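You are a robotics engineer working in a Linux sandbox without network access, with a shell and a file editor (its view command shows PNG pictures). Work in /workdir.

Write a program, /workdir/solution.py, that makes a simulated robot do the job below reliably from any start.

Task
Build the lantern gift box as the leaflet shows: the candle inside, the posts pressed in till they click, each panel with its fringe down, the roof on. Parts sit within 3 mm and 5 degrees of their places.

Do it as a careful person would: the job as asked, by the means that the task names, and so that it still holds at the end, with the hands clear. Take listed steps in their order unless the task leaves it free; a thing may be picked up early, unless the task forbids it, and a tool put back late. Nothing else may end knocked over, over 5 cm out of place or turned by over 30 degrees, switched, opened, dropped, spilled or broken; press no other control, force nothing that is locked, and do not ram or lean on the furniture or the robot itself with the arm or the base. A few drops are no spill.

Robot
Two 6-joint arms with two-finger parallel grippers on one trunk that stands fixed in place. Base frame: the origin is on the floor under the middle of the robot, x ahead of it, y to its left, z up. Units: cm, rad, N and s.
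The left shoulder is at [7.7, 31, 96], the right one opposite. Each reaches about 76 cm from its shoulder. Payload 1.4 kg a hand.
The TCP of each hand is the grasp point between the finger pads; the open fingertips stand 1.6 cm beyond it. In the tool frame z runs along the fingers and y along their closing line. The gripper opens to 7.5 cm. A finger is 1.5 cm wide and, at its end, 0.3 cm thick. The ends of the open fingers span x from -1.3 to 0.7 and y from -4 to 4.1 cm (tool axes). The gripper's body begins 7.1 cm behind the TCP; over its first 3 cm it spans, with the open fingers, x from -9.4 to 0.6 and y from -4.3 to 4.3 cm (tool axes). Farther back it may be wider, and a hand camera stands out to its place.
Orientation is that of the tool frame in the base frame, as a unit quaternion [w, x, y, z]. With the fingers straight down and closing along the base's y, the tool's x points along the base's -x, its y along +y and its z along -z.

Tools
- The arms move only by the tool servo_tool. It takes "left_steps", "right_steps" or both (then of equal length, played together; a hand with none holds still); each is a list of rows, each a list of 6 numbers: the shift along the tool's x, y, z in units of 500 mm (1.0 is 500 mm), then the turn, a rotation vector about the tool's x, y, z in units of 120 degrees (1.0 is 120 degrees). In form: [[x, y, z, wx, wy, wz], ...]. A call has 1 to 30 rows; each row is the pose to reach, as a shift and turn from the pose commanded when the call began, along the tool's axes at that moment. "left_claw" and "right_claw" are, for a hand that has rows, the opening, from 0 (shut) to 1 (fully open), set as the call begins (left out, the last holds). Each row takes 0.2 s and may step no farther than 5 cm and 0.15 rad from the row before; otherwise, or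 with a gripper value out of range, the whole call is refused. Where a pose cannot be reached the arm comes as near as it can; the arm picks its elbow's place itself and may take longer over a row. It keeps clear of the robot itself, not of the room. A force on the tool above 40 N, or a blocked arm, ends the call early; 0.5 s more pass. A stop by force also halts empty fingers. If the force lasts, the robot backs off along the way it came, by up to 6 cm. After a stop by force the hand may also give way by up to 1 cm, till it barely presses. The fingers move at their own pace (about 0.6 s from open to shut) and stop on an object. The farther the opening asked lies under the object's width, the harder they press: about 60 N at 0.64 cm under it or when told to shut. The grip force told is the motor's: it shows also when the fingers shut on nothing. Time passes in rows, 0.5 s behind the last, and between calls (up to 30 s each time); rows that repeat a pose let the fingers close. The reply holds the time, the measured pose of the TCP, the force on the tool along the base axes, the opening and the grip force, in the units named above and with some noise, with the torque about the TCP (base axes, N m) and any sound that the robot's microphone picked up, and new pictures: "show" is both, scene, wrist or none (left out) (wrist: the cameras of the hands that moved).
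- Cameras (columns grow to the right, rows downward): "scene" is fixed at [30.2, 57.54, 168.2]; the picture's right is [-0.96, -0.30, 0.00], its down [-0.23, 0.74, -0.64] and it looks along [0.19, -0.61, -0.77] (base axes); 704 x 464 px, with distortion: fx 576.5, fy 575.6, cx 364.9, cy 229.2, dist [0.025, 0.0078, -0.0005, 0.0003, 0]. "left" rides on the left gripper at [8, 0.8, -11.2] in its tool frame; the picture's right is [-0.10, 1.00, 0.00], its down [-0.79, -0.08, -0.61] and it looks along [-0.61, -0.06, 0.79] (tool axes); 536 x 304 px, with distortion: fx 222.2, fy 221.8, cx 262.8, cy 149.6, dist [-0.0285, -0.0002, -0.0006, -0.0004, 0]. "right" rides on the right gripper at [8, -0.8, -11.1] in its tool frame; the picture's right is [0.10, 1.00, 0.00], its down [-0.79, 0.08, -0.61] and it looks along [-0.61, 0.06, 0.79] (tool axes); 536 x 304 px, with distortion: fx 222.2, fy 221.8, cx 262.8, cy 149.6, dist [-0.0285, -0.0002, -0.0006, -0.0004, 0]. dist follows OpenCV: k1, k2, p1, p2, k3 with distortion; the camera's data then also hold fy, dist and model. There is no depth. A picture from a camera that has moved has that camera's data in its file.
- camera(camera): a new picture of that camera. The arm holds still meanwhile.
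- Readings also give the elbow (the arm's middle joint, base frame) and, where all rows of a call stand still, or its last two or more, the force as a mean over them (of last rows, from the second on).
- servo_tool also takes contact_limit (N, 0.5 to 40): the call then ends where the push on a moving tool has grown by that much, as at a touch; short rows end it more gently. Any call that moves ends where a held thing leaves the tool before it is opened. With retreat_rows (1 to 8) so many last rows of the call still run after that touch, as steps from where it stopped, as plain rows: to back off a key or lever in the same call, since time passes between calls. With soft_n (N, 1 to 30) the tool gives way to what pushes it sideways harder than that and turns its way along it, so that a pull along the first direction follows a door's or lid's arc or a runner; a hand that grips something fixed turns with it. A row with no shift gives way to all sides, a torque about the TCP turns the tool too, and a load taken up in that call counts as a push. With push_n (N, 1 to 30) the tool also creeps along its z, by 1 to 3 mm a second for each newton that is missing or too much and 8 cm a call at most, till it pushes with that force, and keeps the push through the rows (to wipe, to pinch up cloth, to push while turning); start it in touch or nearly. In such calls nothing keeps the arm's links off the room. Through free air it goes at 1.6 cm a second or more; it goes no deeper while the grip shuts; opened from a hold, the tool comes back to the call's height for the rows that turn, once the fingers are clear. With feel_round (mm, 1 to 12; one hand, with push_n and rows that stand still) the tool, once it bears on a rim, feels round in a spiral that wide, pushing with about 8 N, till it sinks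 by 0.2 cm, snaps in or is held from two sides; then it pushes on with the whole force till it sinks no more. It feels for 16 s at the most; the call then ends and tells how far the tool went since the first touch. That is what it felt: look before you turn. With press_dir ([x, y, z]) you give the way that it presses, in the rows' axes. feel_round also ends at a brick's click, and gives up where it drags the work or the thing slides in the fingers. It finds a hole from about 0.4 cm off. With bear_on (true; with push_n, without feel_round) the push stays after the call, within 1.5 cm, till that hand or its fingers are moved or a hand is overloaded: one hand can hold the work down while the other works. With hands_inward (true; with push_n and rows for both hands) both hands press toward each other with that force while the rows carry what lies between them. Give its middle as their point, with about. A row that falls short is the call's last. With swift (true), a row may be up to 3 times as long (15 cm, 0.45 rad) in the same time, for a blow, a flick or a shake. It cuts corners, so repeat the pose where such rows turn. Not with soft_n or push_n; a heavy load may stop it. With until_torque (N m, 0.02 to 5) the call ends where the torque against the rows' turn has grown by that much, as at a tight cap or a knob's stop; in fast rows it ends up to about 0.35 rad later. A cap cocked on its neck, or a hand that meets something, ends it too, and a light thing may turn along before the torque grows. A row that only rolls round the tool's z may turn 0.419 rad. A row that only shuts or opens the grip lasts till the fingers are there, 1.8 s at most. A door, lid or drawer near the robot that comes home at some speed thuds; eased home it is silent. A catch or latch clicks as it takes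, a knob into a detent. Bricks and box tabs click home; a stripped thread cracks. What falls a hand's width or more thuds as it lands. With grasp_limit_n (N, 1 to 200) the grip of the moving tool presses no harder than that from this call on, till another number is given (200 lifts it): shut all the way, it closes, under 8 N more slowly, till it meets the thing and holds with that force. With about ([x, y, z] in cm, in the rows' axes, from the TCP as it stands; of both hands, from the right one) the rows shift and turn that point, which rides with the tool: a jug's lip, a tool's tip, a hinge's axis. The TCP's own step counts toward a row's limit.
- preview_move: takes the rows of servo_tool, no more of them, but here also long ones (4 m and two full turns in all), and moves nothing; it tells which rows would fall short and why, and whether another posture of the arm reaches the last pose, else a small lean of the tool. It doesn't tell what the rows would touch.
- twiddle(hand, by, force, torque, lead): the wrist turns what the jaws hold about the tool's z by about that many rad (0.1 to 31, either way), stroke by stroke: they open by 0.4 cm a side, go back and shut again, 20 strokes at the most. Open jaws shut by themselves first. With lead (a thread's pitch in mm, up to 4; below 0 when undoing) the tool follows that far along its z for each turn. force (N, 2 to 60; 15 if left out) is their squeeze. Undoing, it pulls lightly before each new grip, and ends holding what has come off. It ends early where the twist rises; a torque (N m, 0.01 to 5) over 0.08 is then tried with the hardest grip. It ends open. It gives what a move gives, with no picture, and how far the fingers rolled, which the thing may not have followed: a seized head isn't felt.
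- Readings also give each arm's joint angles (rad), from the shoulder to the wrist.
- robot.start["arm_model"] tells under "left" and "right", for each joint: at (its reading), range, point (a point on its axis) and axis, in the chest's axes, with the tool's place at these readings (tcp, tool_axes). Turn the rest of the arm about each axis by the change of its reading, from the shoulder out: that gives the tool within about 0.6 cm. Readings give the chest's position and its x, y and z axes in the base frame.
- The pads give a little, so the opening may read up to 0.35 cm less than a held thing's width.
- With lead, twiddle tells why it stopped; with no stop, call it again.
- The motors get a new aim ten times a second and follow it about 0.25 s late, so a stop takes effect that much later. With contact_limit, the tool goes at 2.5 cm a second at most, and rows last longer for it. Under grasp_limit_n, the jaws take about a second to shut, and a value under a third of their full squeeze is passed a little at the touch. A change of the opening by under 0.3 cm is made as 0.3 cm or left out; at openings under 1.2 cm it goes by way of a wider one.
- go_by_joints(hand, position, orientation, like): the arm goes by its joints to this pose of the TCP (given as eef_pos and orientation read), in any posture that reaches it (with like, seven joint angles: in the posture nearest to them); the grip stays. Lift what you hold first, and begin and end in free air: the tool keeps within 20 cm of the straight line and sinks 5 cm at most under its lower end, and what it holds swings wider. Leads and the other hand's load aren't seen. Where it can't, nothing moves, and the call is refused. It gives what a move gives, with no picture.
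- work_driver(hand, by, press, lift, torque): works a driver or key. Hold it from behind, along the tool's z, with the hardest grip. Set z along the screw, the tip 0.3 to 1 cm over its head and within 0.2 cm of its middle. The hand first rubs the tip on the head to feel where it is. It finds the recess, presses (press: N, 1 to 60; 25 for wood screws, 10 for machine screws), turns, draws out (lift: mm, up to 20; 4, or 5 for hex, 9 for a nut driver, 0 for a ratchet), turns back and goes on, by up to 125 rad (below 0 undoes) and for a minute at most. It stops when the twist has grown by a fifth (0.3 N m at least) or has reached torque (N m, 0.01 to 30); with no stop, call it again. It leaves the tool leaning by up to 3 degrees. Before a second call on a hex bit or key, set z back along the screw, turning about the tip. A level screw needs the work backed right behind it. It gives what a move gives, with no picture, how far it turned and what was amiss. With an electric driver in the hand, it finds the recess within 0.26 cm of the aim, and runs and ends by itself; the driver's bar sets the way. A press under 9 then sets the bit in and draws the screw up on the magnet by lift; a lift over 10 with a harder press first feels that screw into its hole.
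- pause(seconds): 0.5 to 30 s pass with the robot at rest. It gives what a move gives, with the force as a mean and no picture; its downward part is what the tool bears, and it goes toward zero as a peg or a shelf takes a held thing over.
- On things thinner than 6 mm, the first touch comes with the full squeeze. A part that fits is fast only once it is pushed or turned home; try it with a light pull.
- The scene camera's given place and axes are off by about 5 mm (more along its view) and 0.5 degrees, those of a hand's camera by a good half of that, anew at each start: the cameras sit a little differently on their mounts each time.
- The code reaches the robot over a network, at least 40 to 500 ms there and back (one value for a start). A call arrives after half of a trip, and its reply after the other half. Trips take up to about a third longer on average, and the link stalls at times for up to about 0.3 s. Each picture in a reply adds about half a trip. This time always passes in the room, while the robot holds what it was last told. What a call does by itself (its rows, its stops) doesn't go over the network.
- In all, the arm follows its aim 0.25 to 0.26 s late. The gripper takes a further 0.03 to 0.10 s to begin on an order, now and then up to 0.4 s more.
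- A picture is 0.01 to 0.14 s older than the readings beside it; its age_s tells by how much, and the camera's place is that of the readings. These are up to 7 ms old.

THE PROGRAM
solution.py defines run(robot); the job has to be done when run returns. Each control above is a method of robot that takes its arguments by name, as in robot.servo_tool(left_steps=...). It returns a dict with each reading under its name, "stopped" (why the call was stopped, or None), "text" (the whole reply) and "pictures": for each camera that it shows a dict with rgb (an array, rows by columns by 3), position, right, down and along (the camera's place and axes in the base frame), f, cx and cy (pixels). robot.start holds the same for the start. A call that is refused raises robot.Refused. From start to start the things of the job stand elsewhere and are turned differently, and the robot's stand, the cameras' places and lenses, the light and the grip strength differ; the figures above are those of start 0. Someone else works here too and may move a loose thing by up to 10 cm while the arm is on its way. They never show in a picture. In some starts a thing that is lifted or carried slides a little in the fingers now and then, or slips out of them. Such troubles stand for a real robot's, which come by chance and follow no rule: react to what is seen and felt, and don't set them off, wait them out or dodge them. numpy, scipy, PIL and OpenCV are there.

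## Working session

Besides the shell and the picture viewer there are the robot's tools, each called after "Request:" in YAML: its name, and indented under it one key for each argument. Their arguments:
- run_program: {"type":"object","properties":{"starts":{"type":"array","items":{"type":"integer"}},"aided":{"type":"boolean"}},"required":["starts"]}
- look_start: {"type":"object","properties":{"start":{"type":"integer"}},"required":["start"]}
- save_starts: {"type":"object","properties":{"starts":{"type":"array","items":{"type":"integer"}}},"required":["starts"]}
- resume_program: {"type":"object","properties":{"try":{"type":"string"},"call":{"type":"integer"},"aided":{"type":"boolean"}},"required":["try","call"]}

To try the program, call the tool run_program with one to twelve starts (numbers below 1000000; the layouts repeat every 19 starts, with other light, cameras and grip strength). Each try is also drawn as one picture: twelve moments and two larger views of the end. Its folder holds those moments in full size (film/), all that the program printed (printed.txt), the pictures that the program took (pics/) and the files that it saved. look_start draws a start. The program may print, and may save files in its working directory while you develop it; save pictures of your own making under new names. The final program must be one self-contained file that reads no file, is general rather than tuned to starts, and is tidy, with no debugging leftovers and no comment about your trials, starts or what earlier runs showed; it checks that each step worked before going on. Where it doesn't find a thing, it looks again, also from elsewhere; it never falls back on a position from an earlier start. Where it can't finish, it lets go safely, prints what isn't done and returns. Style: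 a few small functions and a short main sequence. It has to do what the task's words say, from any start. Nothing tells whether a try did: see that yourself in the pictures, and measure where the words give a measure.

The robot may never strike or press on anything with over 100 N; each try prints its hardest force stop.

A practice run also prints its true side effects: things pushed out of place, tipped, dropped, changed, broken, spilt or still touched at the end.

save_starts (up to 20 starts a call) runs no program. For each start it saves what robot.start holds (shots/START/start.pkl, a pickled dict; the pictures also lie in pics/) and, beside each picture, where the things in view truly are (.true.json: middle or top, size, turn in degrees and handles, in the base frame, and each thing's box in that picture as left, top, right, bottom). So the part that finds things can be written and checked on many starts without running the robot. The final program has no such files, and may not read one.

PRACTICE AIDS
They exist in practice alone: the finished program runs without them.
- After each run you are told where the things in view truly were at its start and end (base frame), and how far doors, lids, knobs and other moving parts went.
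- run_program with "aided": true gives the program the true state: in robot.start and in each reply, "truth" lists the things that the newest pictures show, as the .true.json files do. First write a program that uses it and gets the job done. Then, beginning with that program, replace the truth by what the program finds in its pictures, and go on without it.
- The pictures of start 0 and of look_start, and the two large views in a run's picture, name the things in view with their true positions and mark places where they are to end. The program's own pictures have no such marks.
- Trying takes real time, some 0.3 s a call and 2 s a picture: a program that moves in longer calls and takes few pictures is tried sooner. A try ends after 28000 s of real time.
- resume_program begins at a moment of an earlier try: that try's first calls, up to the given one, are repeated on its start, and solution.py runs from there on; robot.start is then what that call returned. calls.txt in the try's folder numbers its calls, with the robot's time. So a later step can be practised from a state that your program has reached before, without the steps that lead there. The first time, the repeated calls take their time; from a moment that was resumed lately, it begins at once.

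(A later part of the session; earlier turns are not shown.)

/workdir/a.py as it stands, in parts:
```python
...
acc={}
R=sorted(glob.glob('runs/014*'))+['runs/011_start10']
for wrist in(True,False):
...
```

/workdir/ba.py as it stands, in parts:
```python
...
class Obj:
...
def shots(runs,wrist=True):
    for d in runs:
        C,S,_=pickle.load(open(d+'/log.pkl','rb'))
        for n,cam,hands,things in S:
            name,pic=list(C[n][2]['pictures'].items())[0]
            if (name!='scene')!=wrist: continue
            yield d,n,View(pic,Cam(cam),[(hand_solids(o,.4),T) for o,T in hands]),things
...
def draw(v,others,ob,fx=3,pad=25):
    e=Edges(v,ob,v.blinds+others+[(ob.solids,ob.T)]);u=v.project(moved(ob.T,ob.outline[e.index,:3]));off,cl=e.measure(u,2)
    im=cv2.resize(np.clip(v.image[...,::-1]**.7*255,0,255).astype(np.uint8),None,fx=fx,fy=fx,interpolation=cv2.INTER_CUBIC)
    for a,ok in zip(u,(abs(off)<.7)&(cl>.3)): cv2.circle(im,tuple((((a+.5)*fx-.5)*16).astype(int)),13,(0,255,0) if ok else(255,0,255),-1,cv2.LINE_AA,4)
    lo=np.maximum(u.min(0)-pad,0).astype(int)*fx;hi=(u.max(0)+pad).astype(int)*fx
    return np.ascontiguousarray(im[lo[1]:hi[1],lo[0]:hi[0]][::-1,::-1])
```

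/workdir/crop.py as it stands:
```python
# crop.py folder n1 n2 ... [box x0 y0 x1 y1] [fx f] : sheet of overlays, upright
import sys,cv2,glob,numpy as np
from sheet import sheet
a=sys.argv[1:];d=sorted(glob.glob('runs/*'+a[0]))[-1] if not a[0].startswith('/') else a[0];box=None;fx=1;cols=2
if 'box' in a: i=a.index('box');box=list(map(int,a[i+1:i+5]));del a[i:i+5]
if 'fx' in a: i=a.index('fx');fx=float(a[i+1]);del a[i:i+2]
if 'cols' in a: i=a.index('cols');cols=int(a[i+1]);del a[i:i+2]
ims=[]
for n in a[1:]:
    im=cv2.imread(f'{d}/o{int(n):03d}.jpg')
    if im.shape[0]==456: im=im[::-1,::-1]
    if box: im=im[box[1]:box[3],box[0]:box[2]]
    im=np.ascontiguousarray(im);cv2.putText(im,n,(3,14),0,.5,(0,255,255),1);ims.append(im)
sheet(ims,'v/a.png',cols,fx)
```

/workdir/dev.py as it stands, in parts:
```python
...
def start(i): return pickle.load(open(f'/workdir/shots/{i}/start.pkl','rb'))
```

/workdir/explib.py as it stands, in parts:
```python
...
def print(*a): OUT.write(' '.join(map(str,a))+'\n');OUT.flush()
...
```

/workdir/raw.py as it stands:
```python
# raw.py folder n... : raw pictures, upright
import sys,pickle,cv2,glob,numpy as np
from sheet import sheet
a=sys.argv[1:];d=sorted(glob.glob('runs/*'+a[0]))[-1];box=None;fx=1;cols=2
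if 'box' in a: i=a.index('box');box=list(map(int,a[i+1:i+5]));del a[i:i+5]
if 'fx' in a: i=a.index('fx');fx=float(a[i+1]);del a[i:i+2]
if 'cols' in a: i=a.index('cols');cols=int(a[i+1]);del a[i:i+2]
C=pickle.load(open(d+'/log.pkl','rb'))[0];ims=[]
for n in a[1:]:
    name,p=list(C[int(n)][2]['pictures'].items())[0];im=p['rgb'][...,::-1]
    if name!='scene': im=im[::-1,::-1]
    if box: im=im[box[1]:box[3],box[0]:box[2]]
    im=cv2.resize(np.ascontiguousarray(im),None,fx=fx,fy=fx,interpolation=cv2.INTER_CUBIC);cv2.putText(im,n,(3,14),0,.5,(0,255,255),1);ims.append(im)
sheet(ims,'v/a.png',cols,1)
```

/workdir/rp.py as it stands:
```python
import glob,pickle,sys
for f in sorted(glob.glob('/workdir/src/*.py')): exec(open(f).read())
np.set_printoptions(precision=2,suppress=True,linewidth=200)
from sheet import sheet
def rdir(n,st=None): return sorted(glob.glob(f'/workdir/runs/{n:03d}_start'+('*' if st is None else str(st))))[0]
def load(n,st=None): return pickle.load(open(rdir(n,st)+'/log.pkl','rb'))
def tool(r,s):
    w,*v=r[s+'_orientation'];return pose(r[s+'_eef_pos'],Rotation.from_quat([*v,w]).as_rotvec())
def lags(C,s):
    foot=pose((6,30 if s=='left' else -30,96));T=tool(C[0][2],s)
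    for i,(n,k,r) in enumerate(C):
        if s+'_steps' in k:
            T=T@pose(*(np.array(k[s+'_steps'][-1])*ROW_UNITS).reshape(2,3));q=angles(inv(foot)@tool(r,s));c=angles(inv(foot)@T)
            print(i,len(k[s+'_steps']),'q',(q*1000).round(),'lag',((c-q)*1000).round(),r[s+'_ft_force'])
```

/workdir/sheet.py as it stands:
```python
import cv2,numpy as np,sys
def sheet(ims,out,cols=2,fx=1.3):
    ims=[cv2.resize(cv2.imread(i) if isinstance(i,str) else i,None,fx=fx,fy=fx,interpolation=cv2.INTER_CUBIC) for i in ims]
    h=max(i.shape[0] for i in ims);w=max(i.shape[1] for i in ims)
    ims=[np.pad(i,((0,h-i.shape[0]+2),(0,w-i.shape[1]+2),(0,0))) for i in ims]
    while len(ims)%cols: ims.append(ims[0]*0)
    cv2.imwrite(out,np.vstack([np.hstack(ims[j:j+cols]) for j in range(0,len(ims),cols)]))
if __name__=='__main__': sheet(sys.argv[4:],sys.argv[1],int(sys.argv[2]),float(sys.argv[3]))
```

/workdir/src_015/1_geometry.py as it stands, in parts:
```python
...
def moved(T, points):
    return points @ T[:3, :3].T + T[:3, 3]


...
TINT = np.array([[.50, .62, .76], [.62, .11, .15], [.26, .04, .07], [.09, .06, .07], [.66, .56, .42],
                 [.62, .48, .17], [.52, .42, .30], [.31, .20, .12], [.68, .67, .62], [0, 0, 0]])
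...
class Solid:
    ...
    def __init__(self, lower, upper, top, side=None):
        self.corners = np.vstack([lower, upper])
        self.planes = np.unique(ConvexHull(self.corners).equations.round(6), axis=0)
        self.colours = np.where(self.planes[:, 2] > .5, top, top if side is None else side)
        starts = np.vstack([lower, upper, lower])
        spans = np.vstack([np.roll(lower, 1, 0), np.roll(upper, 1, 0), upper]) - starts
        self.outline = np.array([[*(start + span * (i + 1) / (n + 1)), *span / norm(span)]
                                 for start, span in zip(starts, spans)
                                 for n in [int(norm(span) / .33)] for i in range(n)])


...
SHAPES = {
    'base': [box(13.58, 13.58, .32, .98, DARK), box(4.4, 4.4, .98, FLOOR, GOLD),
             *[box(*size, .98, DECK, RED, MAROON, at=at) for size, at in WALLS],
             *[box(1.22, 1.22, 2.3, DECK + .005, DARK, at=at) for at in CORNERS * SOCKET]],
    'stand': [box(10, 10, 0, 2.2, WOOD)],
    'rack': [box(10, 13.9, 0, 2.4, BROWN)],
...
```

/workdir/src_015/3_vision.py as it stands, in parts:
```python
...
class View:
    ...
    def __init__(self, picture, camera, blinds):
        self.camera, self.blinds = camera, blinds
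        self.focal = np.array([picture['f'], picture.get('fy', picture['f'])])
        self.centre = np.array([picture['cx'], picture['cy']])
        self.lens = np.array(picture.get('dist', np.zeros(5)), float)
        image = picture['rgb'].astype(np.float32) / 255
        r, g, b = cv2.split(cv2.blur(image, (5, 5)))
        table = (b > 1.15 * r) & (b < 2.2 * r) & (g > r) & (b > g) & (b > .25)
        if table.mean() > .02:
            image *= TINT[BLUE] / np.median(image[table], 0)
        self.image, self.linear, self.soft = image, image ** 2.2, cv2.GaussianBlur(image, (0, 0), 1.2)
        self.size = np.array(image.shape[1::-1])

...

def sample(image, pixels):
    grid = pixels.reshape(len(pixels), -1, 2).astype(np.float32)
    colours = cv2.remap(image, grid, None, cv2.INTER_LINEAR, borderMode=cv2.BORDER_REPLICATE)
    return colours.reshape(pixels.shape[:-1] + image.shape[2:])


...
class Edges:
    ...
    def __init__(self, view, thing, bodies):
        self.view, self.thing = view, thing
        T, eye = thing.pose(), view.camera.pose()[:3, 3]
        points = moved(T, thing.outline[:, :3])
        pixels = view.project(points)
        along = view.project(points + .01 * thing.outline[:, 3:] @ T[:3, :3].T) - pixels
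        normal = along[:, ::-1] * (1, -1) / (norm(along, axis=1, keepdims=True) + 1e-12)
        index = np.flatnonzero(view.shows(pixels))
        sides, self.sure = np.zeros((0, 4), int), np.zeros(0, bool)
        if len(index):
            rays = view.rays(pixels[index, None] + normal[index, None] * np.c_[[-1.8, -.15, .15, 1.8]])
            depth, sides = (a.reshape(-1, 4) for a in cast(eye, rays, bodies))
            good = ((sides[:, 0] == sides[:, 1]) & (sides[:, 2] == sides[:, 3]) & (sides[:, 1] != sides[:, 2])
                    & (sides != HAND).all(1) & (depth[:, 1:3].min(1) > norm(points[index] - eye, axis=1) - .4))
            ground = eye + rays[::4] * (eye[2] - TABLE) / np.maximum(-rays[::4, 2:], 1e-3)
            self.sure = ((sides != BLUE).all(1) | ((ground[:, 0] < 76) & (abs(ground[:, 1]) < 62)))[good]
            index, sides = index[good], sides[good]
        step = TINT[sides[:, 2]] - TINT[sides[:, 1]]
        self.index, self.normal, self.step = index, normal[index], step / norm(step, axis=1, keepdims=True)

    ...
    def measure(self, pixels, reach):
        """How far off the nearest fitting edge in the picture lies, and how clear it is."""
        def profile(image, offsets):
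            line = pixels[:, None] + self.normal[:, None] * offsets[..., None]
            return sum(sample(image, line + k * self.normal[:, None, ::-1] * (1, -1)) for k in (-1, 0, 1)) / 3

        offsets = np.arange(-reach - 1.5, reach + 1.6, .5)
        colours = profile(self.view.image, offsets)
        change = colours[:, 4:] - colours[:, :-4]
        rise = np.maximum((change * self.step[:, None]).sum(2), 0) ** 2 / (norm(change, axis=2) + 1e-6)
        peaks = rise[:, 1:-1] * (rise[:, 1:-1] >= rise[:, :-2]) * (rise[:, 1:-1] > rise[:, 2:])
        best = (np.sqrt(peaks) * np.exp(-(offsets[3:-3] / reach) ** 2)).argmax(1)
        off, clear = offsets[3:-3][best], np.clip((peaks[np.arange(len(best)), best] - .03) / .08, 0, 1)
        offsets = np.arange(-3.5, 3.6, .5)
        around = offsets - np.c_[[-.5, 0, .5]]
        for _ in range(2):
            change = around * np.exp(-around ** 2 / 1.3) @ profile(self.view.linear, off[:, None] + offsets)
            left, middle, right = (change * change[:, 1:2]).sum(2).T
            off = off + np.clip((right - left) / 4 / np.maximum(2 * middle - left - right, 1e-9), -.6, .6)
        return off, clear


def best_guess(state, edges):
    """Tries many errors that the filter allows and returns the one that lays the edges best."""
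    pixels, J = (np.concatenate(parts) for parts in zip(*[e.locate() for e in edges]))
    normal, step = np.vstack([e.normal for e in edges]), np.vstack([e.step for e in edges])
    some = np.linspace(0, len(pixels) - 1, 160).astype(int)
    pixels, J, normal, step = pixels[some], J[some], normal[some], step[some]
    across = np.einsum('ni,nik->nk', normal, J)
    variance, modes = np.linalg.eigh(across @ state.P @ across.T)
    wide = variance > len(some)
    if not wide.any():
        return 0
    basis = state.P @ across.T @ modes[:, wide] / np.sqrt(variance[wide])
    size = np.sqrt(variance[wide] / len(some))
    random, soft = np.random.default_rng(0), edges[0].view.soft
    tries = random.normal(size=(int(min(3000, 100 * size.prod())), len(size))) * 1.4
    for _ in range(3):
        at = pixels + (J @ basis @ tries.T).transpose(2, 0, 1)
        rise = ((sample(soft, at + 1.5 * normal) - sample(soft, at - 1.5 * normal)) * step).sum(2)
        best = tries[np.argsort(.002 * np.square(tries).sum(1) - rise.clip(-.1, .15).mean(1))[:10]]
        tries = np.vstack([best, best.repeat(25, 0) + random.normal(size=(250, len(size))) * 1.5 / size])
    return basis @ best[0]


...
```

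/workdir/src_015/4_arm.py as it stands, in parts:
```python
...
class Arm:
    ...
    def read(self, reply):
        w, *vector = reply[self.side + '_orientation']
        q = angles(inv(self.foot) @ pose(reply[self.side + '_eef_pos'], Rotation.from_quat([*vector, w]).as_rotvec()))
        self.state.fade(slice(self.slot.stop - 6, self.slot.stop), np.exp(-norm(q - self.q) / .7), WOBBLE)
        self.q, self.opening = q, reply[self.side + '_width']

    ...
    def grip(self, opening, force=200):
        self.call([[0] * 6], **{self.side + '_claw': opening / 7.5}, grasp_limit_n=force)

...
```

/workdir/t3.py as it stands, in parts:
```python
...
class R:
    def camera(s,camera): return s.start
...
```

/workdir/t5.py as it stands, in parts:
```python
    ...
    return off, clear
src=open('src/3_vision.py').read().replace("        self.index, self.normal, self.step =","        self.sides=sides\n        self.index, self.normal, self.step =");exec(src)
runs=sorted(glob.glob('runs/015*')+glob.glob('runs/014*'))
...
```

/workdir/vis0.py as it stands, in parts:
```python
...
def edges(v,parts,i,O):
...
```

```bash
cd /workdir && python3 - <<'E'
import re
p='src/3_vision.py';s=open(p).read()
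s=s.replace('''        self.image, self.linear, self.soft = image, image ** 2.2, cv2.GaussianBlur(image, (0, 0), 1.2)
''','''        self.tones, self.linear, self.soft = tones(image), image ** 2.2, cv2.GaussianBlur(image, (0, 0), 1.2)
        self.image = image  #D
''')
s=s.replace('''def sample(image''','''def tones(colours):
    """Colours on a scale on which shade counts for less than hue."""
    logs = np.log(colours + .3)
    return logs - .4 * logs.mean(-1, keepdims=True)


def sample(image''')
s=s.replace("step = TINT[sides[:, 2]] - TINT[sides[:, 1]]","step = tones(TINT[sides[:, 2]]) - tones(TINT[sides[:, 1]])")
s=s.replace("colours = profile(self.view.image, offsets)","colours = profile(self.view.tones, offsets)")
s=s.replace("best] - .03) / .08, 0, 1)","best] - .035) / .09, 0, 1)")
s=s.replace("np.random.default_rng(0), edges[0].view.soft","np.random.default_rng(0), tones(edges[0].view.soft)")
open(p,'w').write(s)
p='src/1_geometry.py';s=open(p).read()
s=s.replace("for n in [int(norm(span) / .33)]","for n in [int(norm(span) / .33 + .25)]")
open(p,'w').write(s)
E
cat > t6.py <<'E'
exec(open('ba.py').read())
ims=[]
for d,want in (('runs/015_start19',None),('runs/015_start32',None),('runs/015_start28',None),('runs/015_start22',None)):
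    k=0
    for _,n,v,things in shots([d]):
        for i,t in enumerate(things):
            if t[3] and t[0]==sys.argv[1]:
                k+=1
                if k in (1,2):
                    ob=Obj(SHAPES[t[0]],t[1]);im=draw(v,[(SHAPES[o[0]],o[1]) for j,o in enumerate(things) if j!=i],ob,fx=3,pad=14)
                    cv2.putText(im,f'{d[-2:]} {n}',(3,14),0,.5,(0,255,255),1);ims.append(im)
sheet(ims,'v/a.png',4,1)
E
python3 t6.py candle
```

```text
(no output)
```

View /workdir/v/a.png

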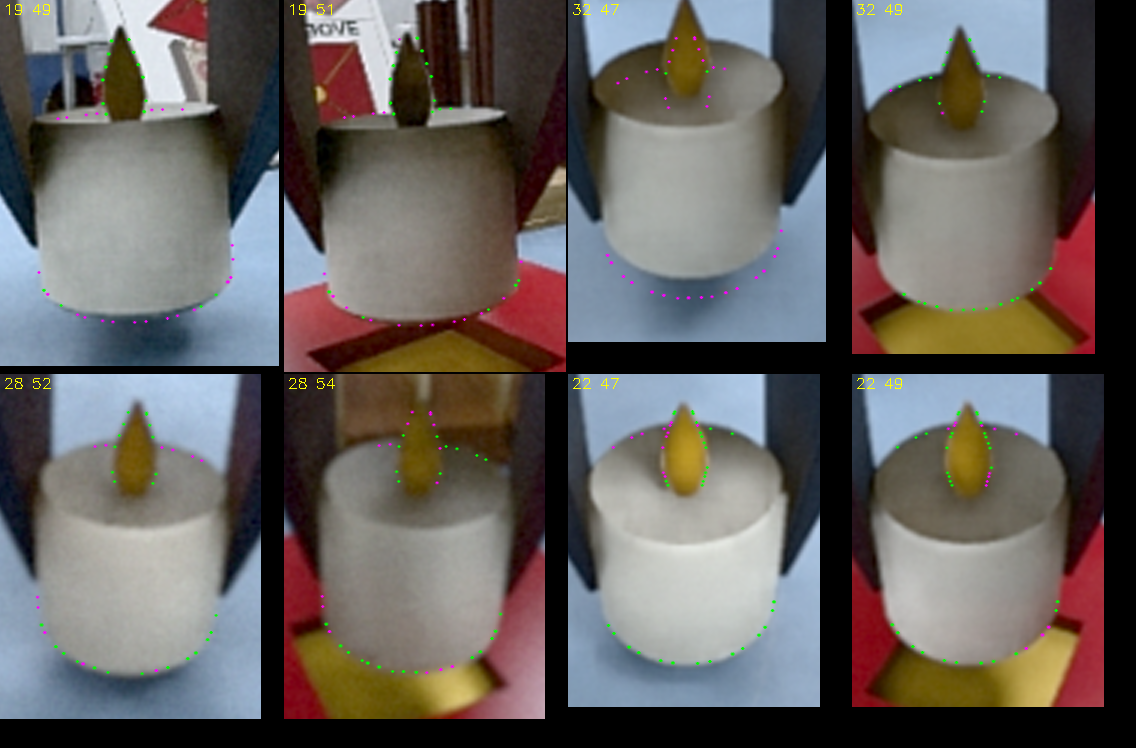

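```bash
cd /workdir && for s in 32 19; do awk '/^PLAN.*candle/{f=1} f' runs/015_start$s/out.txt | cut -c1-170 | head -22; done; python3 crop.py 015_start32 38 42 44 47 box 250 100 560 400 cols 4; cp v/a.png v/b.png;  python3 crop.py 015_start19 42 44 46 49 box 250 100 560 400 cols 4; python3 -c "
import cv2,numpy as np
cv2.imwrite('v/a.png',np.vstack([cv2.imread('v/b.png'),cv2.imread('v/a.png')]))"
```

```text
PLAN 36 t76 candle left 0.39 lean 20 [59.06 29.34] [34.66  1.53]
  look 39 l st0.98 ra1.00 ca0.69
  settle 41 x2 0.09
  look 42 l st0.98 ra0.99 ca0.67
  look 44 l st0.96 ra0.83
  took candle 3.96 [-0.21  0.03  0.01  0.27 -0.07 -0.01]
  look 47 l st1.00 ra0.88 held [ 0.  0.  0.  0. -0. -0.]
  look 49 l ba0.89 ra0.97 ro0.72 ca0.65 held [-0.2  -0.   -0.59 -0.4   0.53 -0.04]
  settle 52 x3 0.06
  look 53 l ba0.74 ra0.95 ro0.69 ca0.65 held [-0.19 -0.   -0.6  -0.32  0.17 -0.  ]
  hover [-0.01  0.08  1.43 -0.21 -0.29 -0.22]
  down [-0.11 -0.01  0.69  0.03 -0.1   0.06]
  look 55 l ba0.73 ra0.97 ro0.70 ca0.56 held [-0.19 -0.   -0.6  -0.32  0.27 -0.02]
  end [-0.08 -0.    0.73  0.12 -0.03  0.06] 0.73 0.08
  settle 59 x3 0.11
  look 60 l ba0.83 ra0.95 ro0.70 ca0.65 held [-0.19 -0.   -0.6  -0.3   0.22 -0.05]
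  hover [ 0.08  0.01  1.51 -0.08  0.13  0.09]
  down [-0.02 -0.12  0.78  0.13  0.07  0.13]
  look 62 l ba0.77 ra0.95 ro0.67 ca0.57 held [-0.19 -0.   -0.6  -0.28  0.21 -0.05]
  end [-0.02 -0.06  0.8   0.17  0.12  0.07] 0.81 0.06
  settle 64 x1 0.07
  look 65 l ba0.78 ra0.98 ro0.68 ca0.65 held [-0.19 -0.   -0.6  -0.3   0.11 -0.15]
PLAN 38 t79 candle left 0.68 lean 45 [67.06 26.9 ] [34.51  1.54]
  look 41 l ra1.00 ca0.85
  settle 43 x2 0.17
  look 44 l ra0.94 ca0.74
  look 46 l ra0.67
  took candle 3.95 [-0.08  0.03 -0.05  0.54 -0.18  0.37]
  look 49 l ra0.56 ca0.50 held [-0.05 -0.   -0.09 -0.03 -0.07  0.06]
  look 51 l ba0.79 st0.93 ra0.86 ro0.58 ca0.68 held [ 0.01 -0.01 -0.39 -0.23 -1.18  0.35]
  settle 53 x2 0.06
  look 54 l ba0.81 st0.91 ra0.82 ro0.62 ca0.70 held [ 0.01 -0.   -0.39 -0.37 -1.32  0.44]
  hover [ 0.09  0.06  1.46 -0.09 -0.43 -0.13]
  down [ 1.12 -0.93  0.9  -2.1  -3.01  0.62]
  look 56 l ba0.79 st1.00 ra0.93 ro0.60 ca0.71 held [ 0.01 -0.   -0.39 -0.47 -1.37  0.45]
  end [ 1.14 -0.97  0.93 -2.12 -3.22  0.68] 1.04 1.16
  settle 58 x1 0.11
  look 59 l ba0.81 st1.00 ra0.98 ro0.60 ca0.64 held [ 0.01 -0.   -0.39 -0.45 -1.31  0.4 ]
  settle 60 x1 0.08
  look 61 l ba0.81 st1.00 ra0.98 ro0.62 ca0.66 held [ 0.01 -0.   -0.4  -0.52 -1.27  0.39]
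  hover [ 0.08 -0.03  1.41  0.1  -0.06 -0.13]
  down [ 1.15 -1.13  0.91 -2.24 -2.66  0.51]
  look 63 l ba0.81 st1.00 ra0.97 ro0.56 ca0.77 held [ 0.01  0.   -0.4  -0.56 -1.33  0.38]
  end [ 1.15 -1.12  0.94 -2.28 -2.89  0.52] 1.05 1.16[ WARN:0@0.010] global loadsave.cpp:275 findDecoder imread_('runs/015_start32/o038.jpg'): can't open/read file: check file path/integrity
Traceback (most recent call last):
  File "/workdir/crop.py", line 11, in <module>
    if im.shape[0]==456: im=im[::-1,::-1]
       ^^^^^^^^
AttributeError: 'NoneType' object has no attribute 'shape'
[ WARN:0@0.008] global loadsave.cpp:275 findDecoder imread_('runs/015_start19/o042.jpg'): can't open/read file: check file path/integrity
Traceback (most recent call last):
  File "/workdir/crop.py", line 11, in <module>
    if im.shape[0]==456: im=im[::-1,::-1]
       ^^^^^^^^
AttributeError: 'NoneType' object has no attribute 'shape'
```

```bash
cd /workdir && python3 crop.py 015_start32 39 42 44 47 box 250 100 560 400 cols 4; cp v/a.png v/b.png;  python3 crop.py 015_start19 44 46 49 56 box 250 100 560 400 cols 4; python3 -c "
import cv2,numpy as np
cv2.imwrite('v/a.png',np.vstack([cv2.imread('v/b.png'),cv2.imread('v/a.png')]))"
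cat > t7.py <<'E'
exec(open('rp.py').read())
for st,a,b,s in((32,42,48,'left'),(19,44,57,'left')):
    C=load(15,st)[0]
    for i in range(a,b):
        r=C[i][2];print(i,len(C[i][1].get(s+'_steps',[])),r[s+'_eef_pos'],r[s+'_joint angles'] if s+'_joint angles' in r else '',r[s+'_ft_force'],r[s+'_width'],[ (t['centre'],t['tilt']) for t in r.get('truth',[]) if 'candle' in t['name']])
E
python3 t7.py
```

```text
42 1 [58.8, 30.44, 81.56] [-0.017, 1.042, 0.0, 0.908, 0.918, 1.4, -0.574] [-0.6, 0.2, 0.4] 6.5 [([58.7, 30.3, 76.8], 0)]
43 5 [58.52, 30.27, 76.66] [-0.012, 1.082, 0.0, 1.03, 0.75, 1.408, -0.564] [1.2, 0.2, 1.0] 6.5 [([58.7, 30.3, 76.8], 0)]
44 1 [58.52, 30.27, 76.67] [-0.012, 1.082, 0.0, 1.03, 0.75, 1.408, -0.564] [0.6, 0.2, 0.4] 6.5 [([58.7, 30.3, 76.8], 0)]
45 1 [58.3, 30.33, 76.2] [-0.014, 1.087, 0.0, 1.037, 0.744, 1.408, -0.56] [-6.8, -0.2, 0.7] 3.96 [([58.6, 30.2, 76.9], 0)]
46 4 [58.04, 30.21, 77.92] [-0.01, 1.061, 0.0, 1.014, 0.805, 1.412, -0.557] [-4.6, -0.3, 0.0] 3.96 [([58.3, 30.2, 78.5], 1)]
47 1 [58.06, 30.23, 77.94] [-0.01, 1.061, 0.0, 1.014, 0.803, 1.41, -0.559] [-0.1, -0.5, -0.7] 3.96 [([58.3, 30.1, 78.6], 1)]
44 1 [67.29, 26.58, 81.57] [-0.023, 1.077, 0.0, 0.983, 0.407, 1.169, -0.421] [-0.5, -0.2, 1.6] 6.5 [([67.0, 26.8, 76.8], 0)]
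45 5 [67.17, 26.72, 76.47] [-0.026, 1.155, 0.0, 1.038, 0.274, 1.166, -0.428] [1.0, -0.2, 1.6] 6.5 [([67.0, 26.8, 76.8], 0)]
46 1 [67.17, 26.68, 76.48] [-0.026, 1.155, 0.0, 1.038, 0.274, 1.166, -0.428] [0.3, -0.5, 0.9] 6.5 [([67.0, 26.8, 76.8], 0)]
47 1 [67.12, 26.66, 76.18] [-0.026, 1.162, 0.0, 1.033, 0.274, 1.161, -0.431] [2.7, 0.6, 0.1] 3.95 [([66.9, 26.6, 76.8], 0)]
48 4 [66.73, 26.6, 77.51] [-0.024, 1.129, 0.0, 1.037, 0.319, 1.161, -0.431] [-0.8, 0.1, -1.6] 3.95 [([66.5, 26.6, 78.1], 1)]
49 1 [66.71, 26.62, 77.5] [-0.026, 1.131, 0.0, 1.037, 0.319, 1.161, -0.431] [-0.4, 1.1, -0.9] 3.95 [([66.5, 26.6, 78.1], 1)]
50 25 [34.17, 2.2, 80.21] [0.831, 0.356, 0.0, 2.36, -0.302, 1.758, 0.236] [1.2, 0.0, 1.1] 3.95 [([34.0, 2.1, 80.9], 1)]
51 1 [34.17, 2.2, 80.21] [0.831, 0.356, 0.0, 2.36, -0.302, 1.758, 0.236] [0.6, -0.2, 0.2] 3.95 [([34.0, 2.1, 80.9], 1)]
52 7 [34.76, 1.82, 78.76] [0.824, 0.426, 0.0, 2.321, -0.314, 1.751, 0.239] [0.7, -0.9, -1.4] 3.95 [([34.6, 1.7, 79.4], 2)]
53 7 [34.8, 1.63, 79.05] [0.827, 0.419, 0.0, 2.327, -0.328, 1.752, 0.236] [-0.7, 0.1, 0.8] 3.95 [([34.7, 1.6, 79.7], 1)]
54 1 [34.8, 1.63, 79.05] [0.827, 0.419, 0.0, 2.327, -0.328, 1.752, 0.236] [0.4, -0.6, -0.7] 3.95 [([34.6, 1.6, 79.7], 1)]
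55 8 [35.7, 0.72, 78.47] [0.834, 0.471, 0.0, 2.328, -0.438, 1.772, 0.243] [-1.7, 1.3, 6.1] 3.95 [([35.5, 0.7, 79.2], 3)]
56 1 [35.71, 0.72, 78.48] [0.834, 0.471, 0.0, 2.328, -0.438, 1.772, 0.243] [-0.4, 1.7, 6.1] 3.95 [([35.6, 0.7, 79.2], 3)]
```

View /workdir/v/a.png

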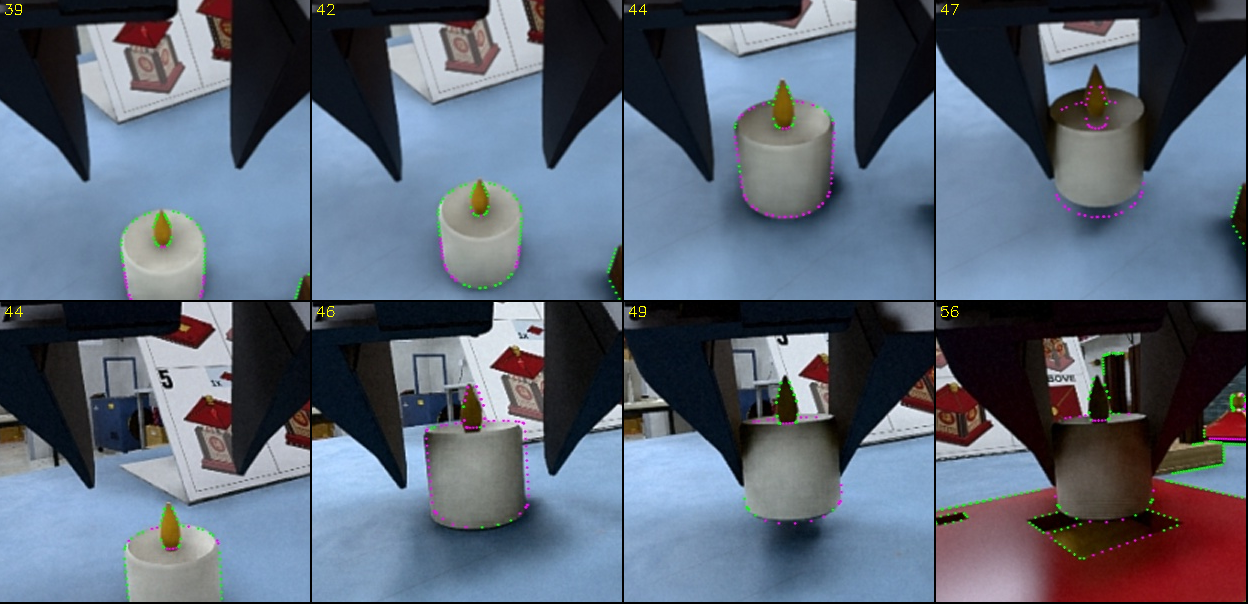

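```bash
cd /workdir && cat > t7.py <<'E'
exec(open('rp.py').read())
for st in(19,22,28,32):
    C=load(15,st)[0];o=[]
    for i in range(1,len(C)):
        for s in('left','right'):
            if s+'_claw' in C[i][1]:
                j=i-1
                while s+'_eef_pos' not in C[j][2]: j-=1
                r,p=C[i][2],C[j][2];d=np.subtract(r[s+'_eef_pos'],p[s+'_eef_pos'])
                if C[i][1][s+'_claw']==0: print(st,i,s[0],p[s+'_width'],'->',r[s+'_width'],d,r[s+'_ft_force'],'dt %.1f'%(r['clock']-p['clock']))
                else: o.append(round(float(norm(d)),2))
    print('   open',o)
E
python3 t7.py
```

```text
19 29 l 5.99 -> 4.09 [-0.02  0.1   0.01] [0.7, -0.4, 0.8] dt 1.5
19 47 l 6.5 -> 3.95 [-0.05 -0.02 -0.3 ] [2.7, 0.6, 0.1] dt 2.5
   open [0.03, 0.12, 0.09, 0.07]
22 27 l 6.0 -> 4.12 [ 0.12 -0.11 -0.04] [1.6, -1.1, 0.8] dt 1.1
22 45 l 6.5 -> 3.96 [-0.07 -0.02 -0.08] [-4.5, -1.2, 0.8] dt 2.5
22 70 r 3.8 -> 1.72 [-0.04 -0.02 -0.14] [-0.6, 0.6, 0.8] dt 1.5
22 93 r 3.82 -> 1.72 [-0.09 -0.03 -0.04] [-1.3, 0.4, -0.6] dt 1.4
   open [0.07, 0.75, 0.12, 0.25, 0.08, 0.03, 0.01, 0.98]
28 29 l 5.99 -> 4.07 [-0.09  0.09 -0.08] [2.1, -0.6, 0.4] dt 1.8
28 50 r 6.5 -> 3.94 [-0.08 -0.14 -0.31] [2.7, 1.0, 0.8] dt 2.9
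28 79 r 3.85 -> 1.73 [-0.03  0.01 -0.02] [0.3, -0.2, -0.1] dt 1.7
28 100 r 3.82 -> 1.73 [-0.02  0.    0.  ] [-0.5, -0.7, 0.3] dt 1.7
28 125 r 3.82 -> 1.73 [-0.04 -0.02 -0.05] [-0.1, 0.4, 0.8] dt 1.6
28 228 r 3.82 -> 1.73 [ 0.06 -0.01  0.08] [-0.2, 0.7, 0.4] dt 1.9
28 266 l 1.96 -> 0.22 [-0.02  0.02 -0.07] [0.1, 1.0, -0.3] dt 1.8
28 307 l 2.02 -> 0.22 [-0.02  0.02 -0.04] [-0.1, 0.4, 0.4] dt 1.8
   open [0.02, 0.05, 0.03, 0.08, 0.04, 0.16, 0.05, 0.05, 0.01, 0.2, 0.0, 0.01, 0.0, 0.13, 0.0]
32 27 l 6.0 -> 4.12 [ 0.08 -0.01 -0.03] [0.5, 0.9, 2.6] dt 1.4
32 45 l 6.5 -> 3.96 [-0.22  0.06 -0.47] [-6.8, -0.2, 0.7] dt 2.4
32 83 r 3.8 -> 1.72 [-0.01 -0.01 -0.19] [1.0, 0.8, 0.9] dt 1.2
32 98 r 3.82 -> 1.72 [ 0.03  0.03 -0.13] [0.0, 0.6, 0.7] dt 1.2
32 121 r 3.82 -> 1.72 [-0.02 -0.06 -0.04] [-0.8, -0.9, -0.3] dt 1.2
32 142 r 3.82 -> 1.72 [-0.02 -0.04 -0.08] [0.0, -1.1, 0.3] dt 1.2
32 164 r 3.82 -> 1.72 [-0.02  0.01 -0.03] [-0.6, -0.1, 0.5] dt 1.1
32 181 r 3.82 -> 1.72 [-0.05 -0.02 -0.05] [-0.8, -0.6, 1.0] dt 1.1
32 225 l 2.02 -> 0.2 [ 0.02  0.03 -0.03] [-0.4, 0.0, 1.2] dt 1.2
32 247 l 2.0 -> 0.2 [-0.04  0.02 -0.02] [0.1, 0.1, 2.0] dt 1.1
   open [0.19, 0.6, 0.07, 0.55, 0.01, 0.05, 0.01, 0.05, 0.01, 0.06, 0.01, 0.05, 0.01, 0.06, 0.0, 0.07, 0.02, 0.49, 0.01, 0.13]
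```

```bash
cd /workdir && sed -i 's|for n in \[int(norm(span) / .33 + .25)\]|for n in [int(norm(span) / .33) + (.25 < norm(span) < .33) * 2]|' src/1_geometry.py && cat > t6.py <<'E'
exec(open('ba.py').read())
ims=[]
for d,want in (('runs/015_start32',(227,229,249,252,263)),('runs/015_start28',(309,311,315)),('runs/011_start10',None)):
    rel=None;k=0
    for _,n,v,things in shots([d]):
        for i,t in enumerate(things):
            if t[3] and t[0]==sys.argv[1] and want and n in want:
                k+=1
                if n in(227,249,309): rel=inv(v.camera.T)@t[1]
                ob=Obj(SHAPES[t[0]],v.camera.T@rel);im=draw(v,[(SHAPES[o[0]],o[1]) for j,o in enumerate(things) if j!=i],ob,fx=3,pad=14)
                cv2.putText(im,f'{d[-2:]} {n}',(3,14),0,.5,(0,255,255),1);ims.append(im)
sheet(ims,'v/a.png',8,1)
E
python3 t6.py panel
```

```text
(no output)
```

View /workdir/v/a.png

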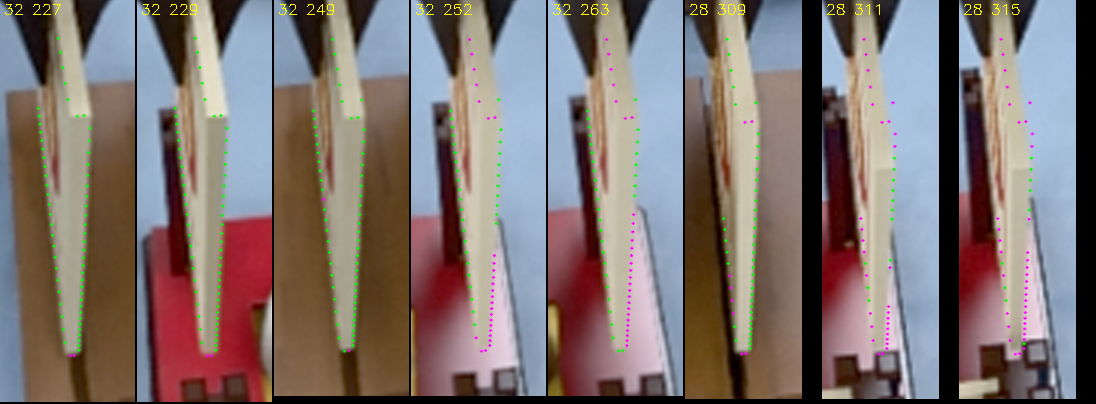

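```bash
cd /workdir && cat > t7.py <<'E'
exec(open('rp.py').read())
C,S,_=load(15,28)
for n,cam,hands,things in S:
    if 304<=n<=330:
        T=hands[0][1];r=C[n][2]
        for t in r.get('truth',[]):
            if 'panel' in t['name'] and norm(np.subtract(t['centre'],T[:3,3]))<6: print(n,t['centre'],t['yaw'],t['tilt'],t.get('size'),'in tool',moved(inv(T),np.array(t['centre'])),'world off',np.array(t['centre'])-T[:3,3],r['left_width'])
print(C[311][2]['truth'][0]); print(C[310][2]['text'][:600])
# all held things: truth centre in tool frame over time
for st in(19,22,28,32):
    C,S,_=load(15,st);last=None
    for n,cam,hands,things in S:
        for k,T,root,h in things:
            if h:
                A=min((x[1] for x in hands),key=lambda A:norm(A[:3,3]-T[:3,3]));c=[t for t in C[n][2].get('truth',[]) if k in t['name']]
                if not c: continue
                t=min(c,key=lambda t:norm(np.subtract(t['centre'],A[:3,3])));p=moved(inv(A),np.array(t['centre']))
                if last and last[0]==k and n-last[2]<6 and norm(p-last[1])>.45: print('slide',st,n,k,last[1],p,t['tilt'])
                last=k,p,n
E
python3 t7.py
```

```text
306 [42.4, 17.0, 79.6] -102.0 0 [8.1, 0.3, 9.7] in tool [ 0.04 -0.04  3.47] world off [-0.15 -0.54 -3.42] 2.02
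306 [46.0, 16.2, 79.6] -102.0 0 [8.1, 0.3, 9.7] in tool [0.   3.64 3.49] world off [ 3.45 -1.34 -3.42] 2.02
309 [42.3, 17.1, 81.5] -102.0 0 [8.1, 0.3, 9.7] in tool [ 0.07 -0.02  3.41] world off [-0.15 -0.48 -3.37] 0.22
311 [29.9, 0.5, 92.2] -89.0 2 [8.1, 0.3, 9.7] in tool [ 0.15 -0.37  4.18] world off [-0.38 -0.54 -4.15] 0.22
315 [30.1, 0.4, 90.9] -89.0 3 [8.1, 0.3, 9.7] in tool [ 0.19 -0.37  4.2 ] world off [-0.35 -0.52 -4.17] 0.22
319 [30.3, -0.3, 90.9] -89.0 7 [8.1, 0.3, 9.7] in tool [ 0.21 -0.4   4.19] world off [-0.13 -0.74 -4.15] 0.22
323 [30.1, 0.0, 90.8] -88.0 4 [8.1, 0.3, 9.7] in tool [ 0.13 -0.35  4.15] world off [-0.3  -0.09 -4.15] 0.22
327 [30.0, -0.2, 90.4] -89.0 7 [8.1, 0.3, 9.7] in tool [ 0.17 -0.38  4.06] world off [-0.21  0.16 -4.07] 0.22
329 [29.8, -0.1, 89.6] -90.0 8 [8.1, 0.3, 9.7] in tool [ 0.21 -0.43  3.94] world off [-0.08  0.17 -3.97] 0.23
{'name': 'lantern base', 'centre': [34.7, 0.4, 75.2], 'size': [13.6, 13.6, 2.4], 'yaw': -179.0, 'tilt': 0, 'foot_top_z': [74.0, 76.4]}
clock: 733.1
left_eef_pos: [29.96, 0.84, 96.66]
left_orientation: [0.046, 0.69, 0.719, -0.062]
left_ft_force: [-0.4, 1.5, -0.3]
left_wrist_torque: [-0.02, 0.02, -0.01]
left_width: 0.22
left_grip_force: 54.3
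left_joint angles: [0.902, 0.45, 0.0, 1.307, 1.276, 1.461, -0.621]
left_elbow: [14.4, 19.4, 119.8]
right_eef_pos: [20.1, -51.08, 98.41]
right_orientation: [0.1, 0.453, 0.881, -0.093]
right_ft_force: [-0.3, -0.5, 0.9]
right_wrist_torque: [0.01, -0.04, -0.03]
right_width: 3.82
right_grip_force: 0.0
right_joint angles: [-0.932, -0.148, 0.0, 1.936, 1.091, 1.646, 0.005]
right_elbow: [4.91, -28.5
slide 22 49 candle [-0.53  0.44  0.44] [0.18 0.57 0.17] 3
slide 22 74 post [-0.19  0.52  0.58] [-0.09 -0.3   0.59] 1
slide 22 97 post [-0.31  0.46  0.65] [-0.29 -0.34  0.69] 0
slide 28 104 post [ 0.38 -0.99  0.57] [0.86 0.22 0.43] 0
slide 28 232 post [ 0.46 -0.86  0.01] [ 0.74  0.29 -0.2 ] 1
slide 28 270 panel [-0.06 -0.09  3.38] [ 0.8  -0.57  3.22] 0
slide 28 311 panel [ 0.07 -0.02  3.41] [ 0.15 -0.37  4.18] 2
slide 32 102 post [0.54 0.89 0.25] [-0.76  0.3   1.01] 1
slide 32 125 post [ 0.81  0.93 -0.2 ] [-0.67  0.38  0.79] 0
slide 32 185 post [ 0.88  0.93 -0.1 ] [-0.33  0.45  1.05] 1
slide 32 229 panel [-0.21  0.9   3.27] [0.99 1.02 3.08] 1
slide 32 252 panel [-0.21  0.92  3.54] [ 1.54 -0.52  3.  ] 1
slide 32 284 panel [ 1.48 -0.5   3.27] [ 2.02 -0.53  2.55] 21
slide 32 303 panel [ 2.18 -0.58  2.42] [ 2.64 -0.48  1.79] 27
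slide 32 320 panel [ 2.58 -0.49  1.72] [ 2.89 -0.45  0.24] 50
slide 32 331 panel [ 2.99 -0.53  0.19] [ 2.22 -0.69 -1.21] 60
slide 32 334 panel [ 2.22 -0.69 -1.21] [ 2.82 -0.54 -0.82] 74
slide 32 354 panel [ 2.92 -0.58 -0.36] [ 2.42 -0.49 -1.4 ] 105
slide 32 567 panel [ 1.9  -0.77 -1.07] [ 1.89 -0.82 -0.5 ] 137
```

```bash
cd /workdir
python3 raw.py 015_start28 309 311 315 box 225 120 325 290 cols 3 fx 3.5; cp v/a.png v/b.png; python3 raw.py 015_start32 249 252 229 box 225 120 325 290 cols 3 fx 3.5; python3 -c "
import cv2,numpy as np
cv2.imwrite('v/a.png',cv2.resize(np.hstack([cv2.imread('v/b.png'),cv2.imread('v/a.png')]),None,fx=.7,fy=.7,interpolation=cv2.INTER_AREA))"
```

```text
(no output)
```

View /workdir/v/a.png

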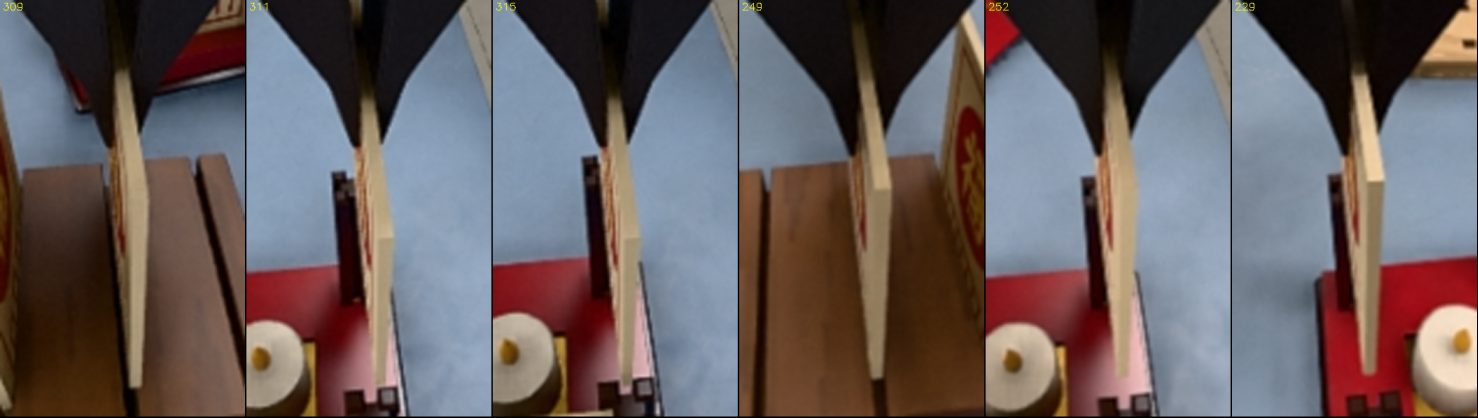

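```bash
cd /workdir && python3 - <<'E'
import pickle,numpy as np
for i in range(19):
    s=pickle.load(open(f'shots/{i}/start.pkl','rb'));p=s['pictures']['scene'];c=np.array(p['position']);d=c-(34,2,85)
    print(i,c.round(),'az %.0f el %.0f mm/px %.2f'%(np.degrees(np.arctan2(d[1],d[0])),np.degrees(np.arcsin(d[2]/np.linalg.norm(d))),np.linalg.norm(d)*10/p['f']))
E
cat t4.py
```

```text
0 [ 30.  58. 168.] az 94 el 56 mm/px 1.74
1 [  2.  59. 200.] az 119 el 60 mm/px 2.32
2 [ 23.  46. 168.] az 104 el 61 mm/px 1.53
3 [ 31.  -8. 188.] az -108 el 84 mm/px 2.53
4 [ 30. -53. 169.] az -94 el 56 mm/px 1.99
5 [ 31.   5. 182.] az 137 el 87 mm/px 2.02
6 [ 23.  16. 179.] az 128 el 80 mm/px 2.83
7 [ 19.  87. 178.] az 100 el 47 mm/px 2.02
8 [ 26.  71. 155.] az 97 el 45 mm/px 2.12
9 [ 13. -63. 159.] az -108 el 47 mm/px 2.25
10 [ 25.  59. 167.] az 99 el 55 mm/px 2.21
11 [ 23.  16. 184.] az 128 el 80 mm/px 2.06
12 [ 25. -58. 148.] az -98 el 46 mm/px 1.39
13 [  6. 135. 192.] az 102 el 38 mm/px 2.75
14 [ 28.  80. 197.] az 95 el 55 mm/px 2.18
15 [ 39.  68. 160.] az 86 el 49 mm/px 2.01
16 [ 20.  46. 169.] az 108 el 61 mm/px 1.89
17 [ 18.  91. 177.] az 100 el 46 mm/px 2.05
18 [ -9.  60. 191.] az 126 el 56 mm/px 2.16
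exec(open('rp.py').read())
import json,time
say=lambda *a:None
NAMES = dict(base='lantern base', stand='lantern post', rack='lantern panel', roof='lantern roof', candle='battery candle')
class R: pass
def P(b,parts,seat):
    way=WAYS[parts[0].kind];p=plan(b,parts,[b.base.pose()@seat@t for t in turns(way.symmetry)],way.sinks+1.5)
    p.part.put(b.base,inv(b.base.pose())@p.seat,free(0,0));return f'{p.arm.side[0]}{np.degrees(np.arccos(-p.grasp[2,2])):.0f}/{p.cost:.1f}'
for st in map(int,sys.argv[1:]) if sys.argv[1:] else range(19):
    r=R();r.start=pickle.load(open(f'shots/{st}/start.pkl','rb'));b=Bench(r);t0=time.time()
    T=sum([json.load(open(f))['things'] for f in glob.glob(f'shots/{st}/pics/*.true.json')],[])
    for root in b.loose:
        L={tuple(t['centre']):t for t in T if t['name']==NAMES[root.kind]}
        H=[t for t in T if t['name']=={'stand':'post stand','rack':'panel rack'}.get(root.kind)]
        if not L: print('no',root.kind);continue
        c=H[0]['centre'] if H else np.mean(list(L),0);root.put(None,pose((c[0],c[1],74),Z*np.radians(list(L.values())[0]['yaw'])),free(0,0))
    out=[f'{st:2d}']
    try:
        place=vacant_place(b,b.base,(34,2));p=plan(b,[b.base],[place@t for t in turns(4)],2.5);out+=[f'base {place[:2,3]} {p.arm.side[0]}{np.degrees(np.arccos(-p.grasp[2,2])):.0f}'];b.base.put(None,p.seat,free(0,0))
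        if not b.candle.lost: out+=['ca',P(b,[b.candle],pose(FLOOR*Z))]
        foot = min((arm.foot for arm in b.arms), key=lambda foot: norm((foot - b.stand.pose())[:2, 3]))
        sockets = sorted([pose((x, y, DECK)) for x, y in CORNERS * SOCKET],key=lambda seat: -norm((b.base.pose() @ seat - foot)[:2, 3]))
        for holder,seats in((b.stand,sockets),(b.rack,[turn @ pose((0, SOCKET, DECK)) for turn in turns(4)])):
            parts,home,shift=b.group(holder)[1:],holder.pose(),nearer(b,holder);out+=['|',holder.kind[:2],str(shift[:2].astype(int))]
            handle=min(parts, key=lambda part: min(norm((part.pose() - arm.foot)[:2, 3]) for arm in b.arms))
            def D(s): p=plan(b,[handle],[pose(s)@handle.pose()],WAYS[handle.kind].approach);holder.put(None,pose(s)@holder.pose(),free(0,0));out.append(f'D{np.degrees(np.arccos(-p.grasp[2,2])):.0f}/{p.cost:.1f}')
            if shift.any(): D(shift)
            for seat in seats:
                others = [part for part in parts if part.parent is not b.base and not (part is handle and shift.any())]
                back = (home - holder.pose())[:3, 3]
                if not others and norm(back)>3: D(back*(1-1.5/norm(back)))
                out.append(P(b,others or [handle],seat))
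        out+=['| ro',P(b,[b.roof],pose((DECK + POST - RIM) * Z))]
    except Trouble as x: out.append('FAIL '+str(x))
    print(*out,'%.0fs'%(time.time()-t0))
```

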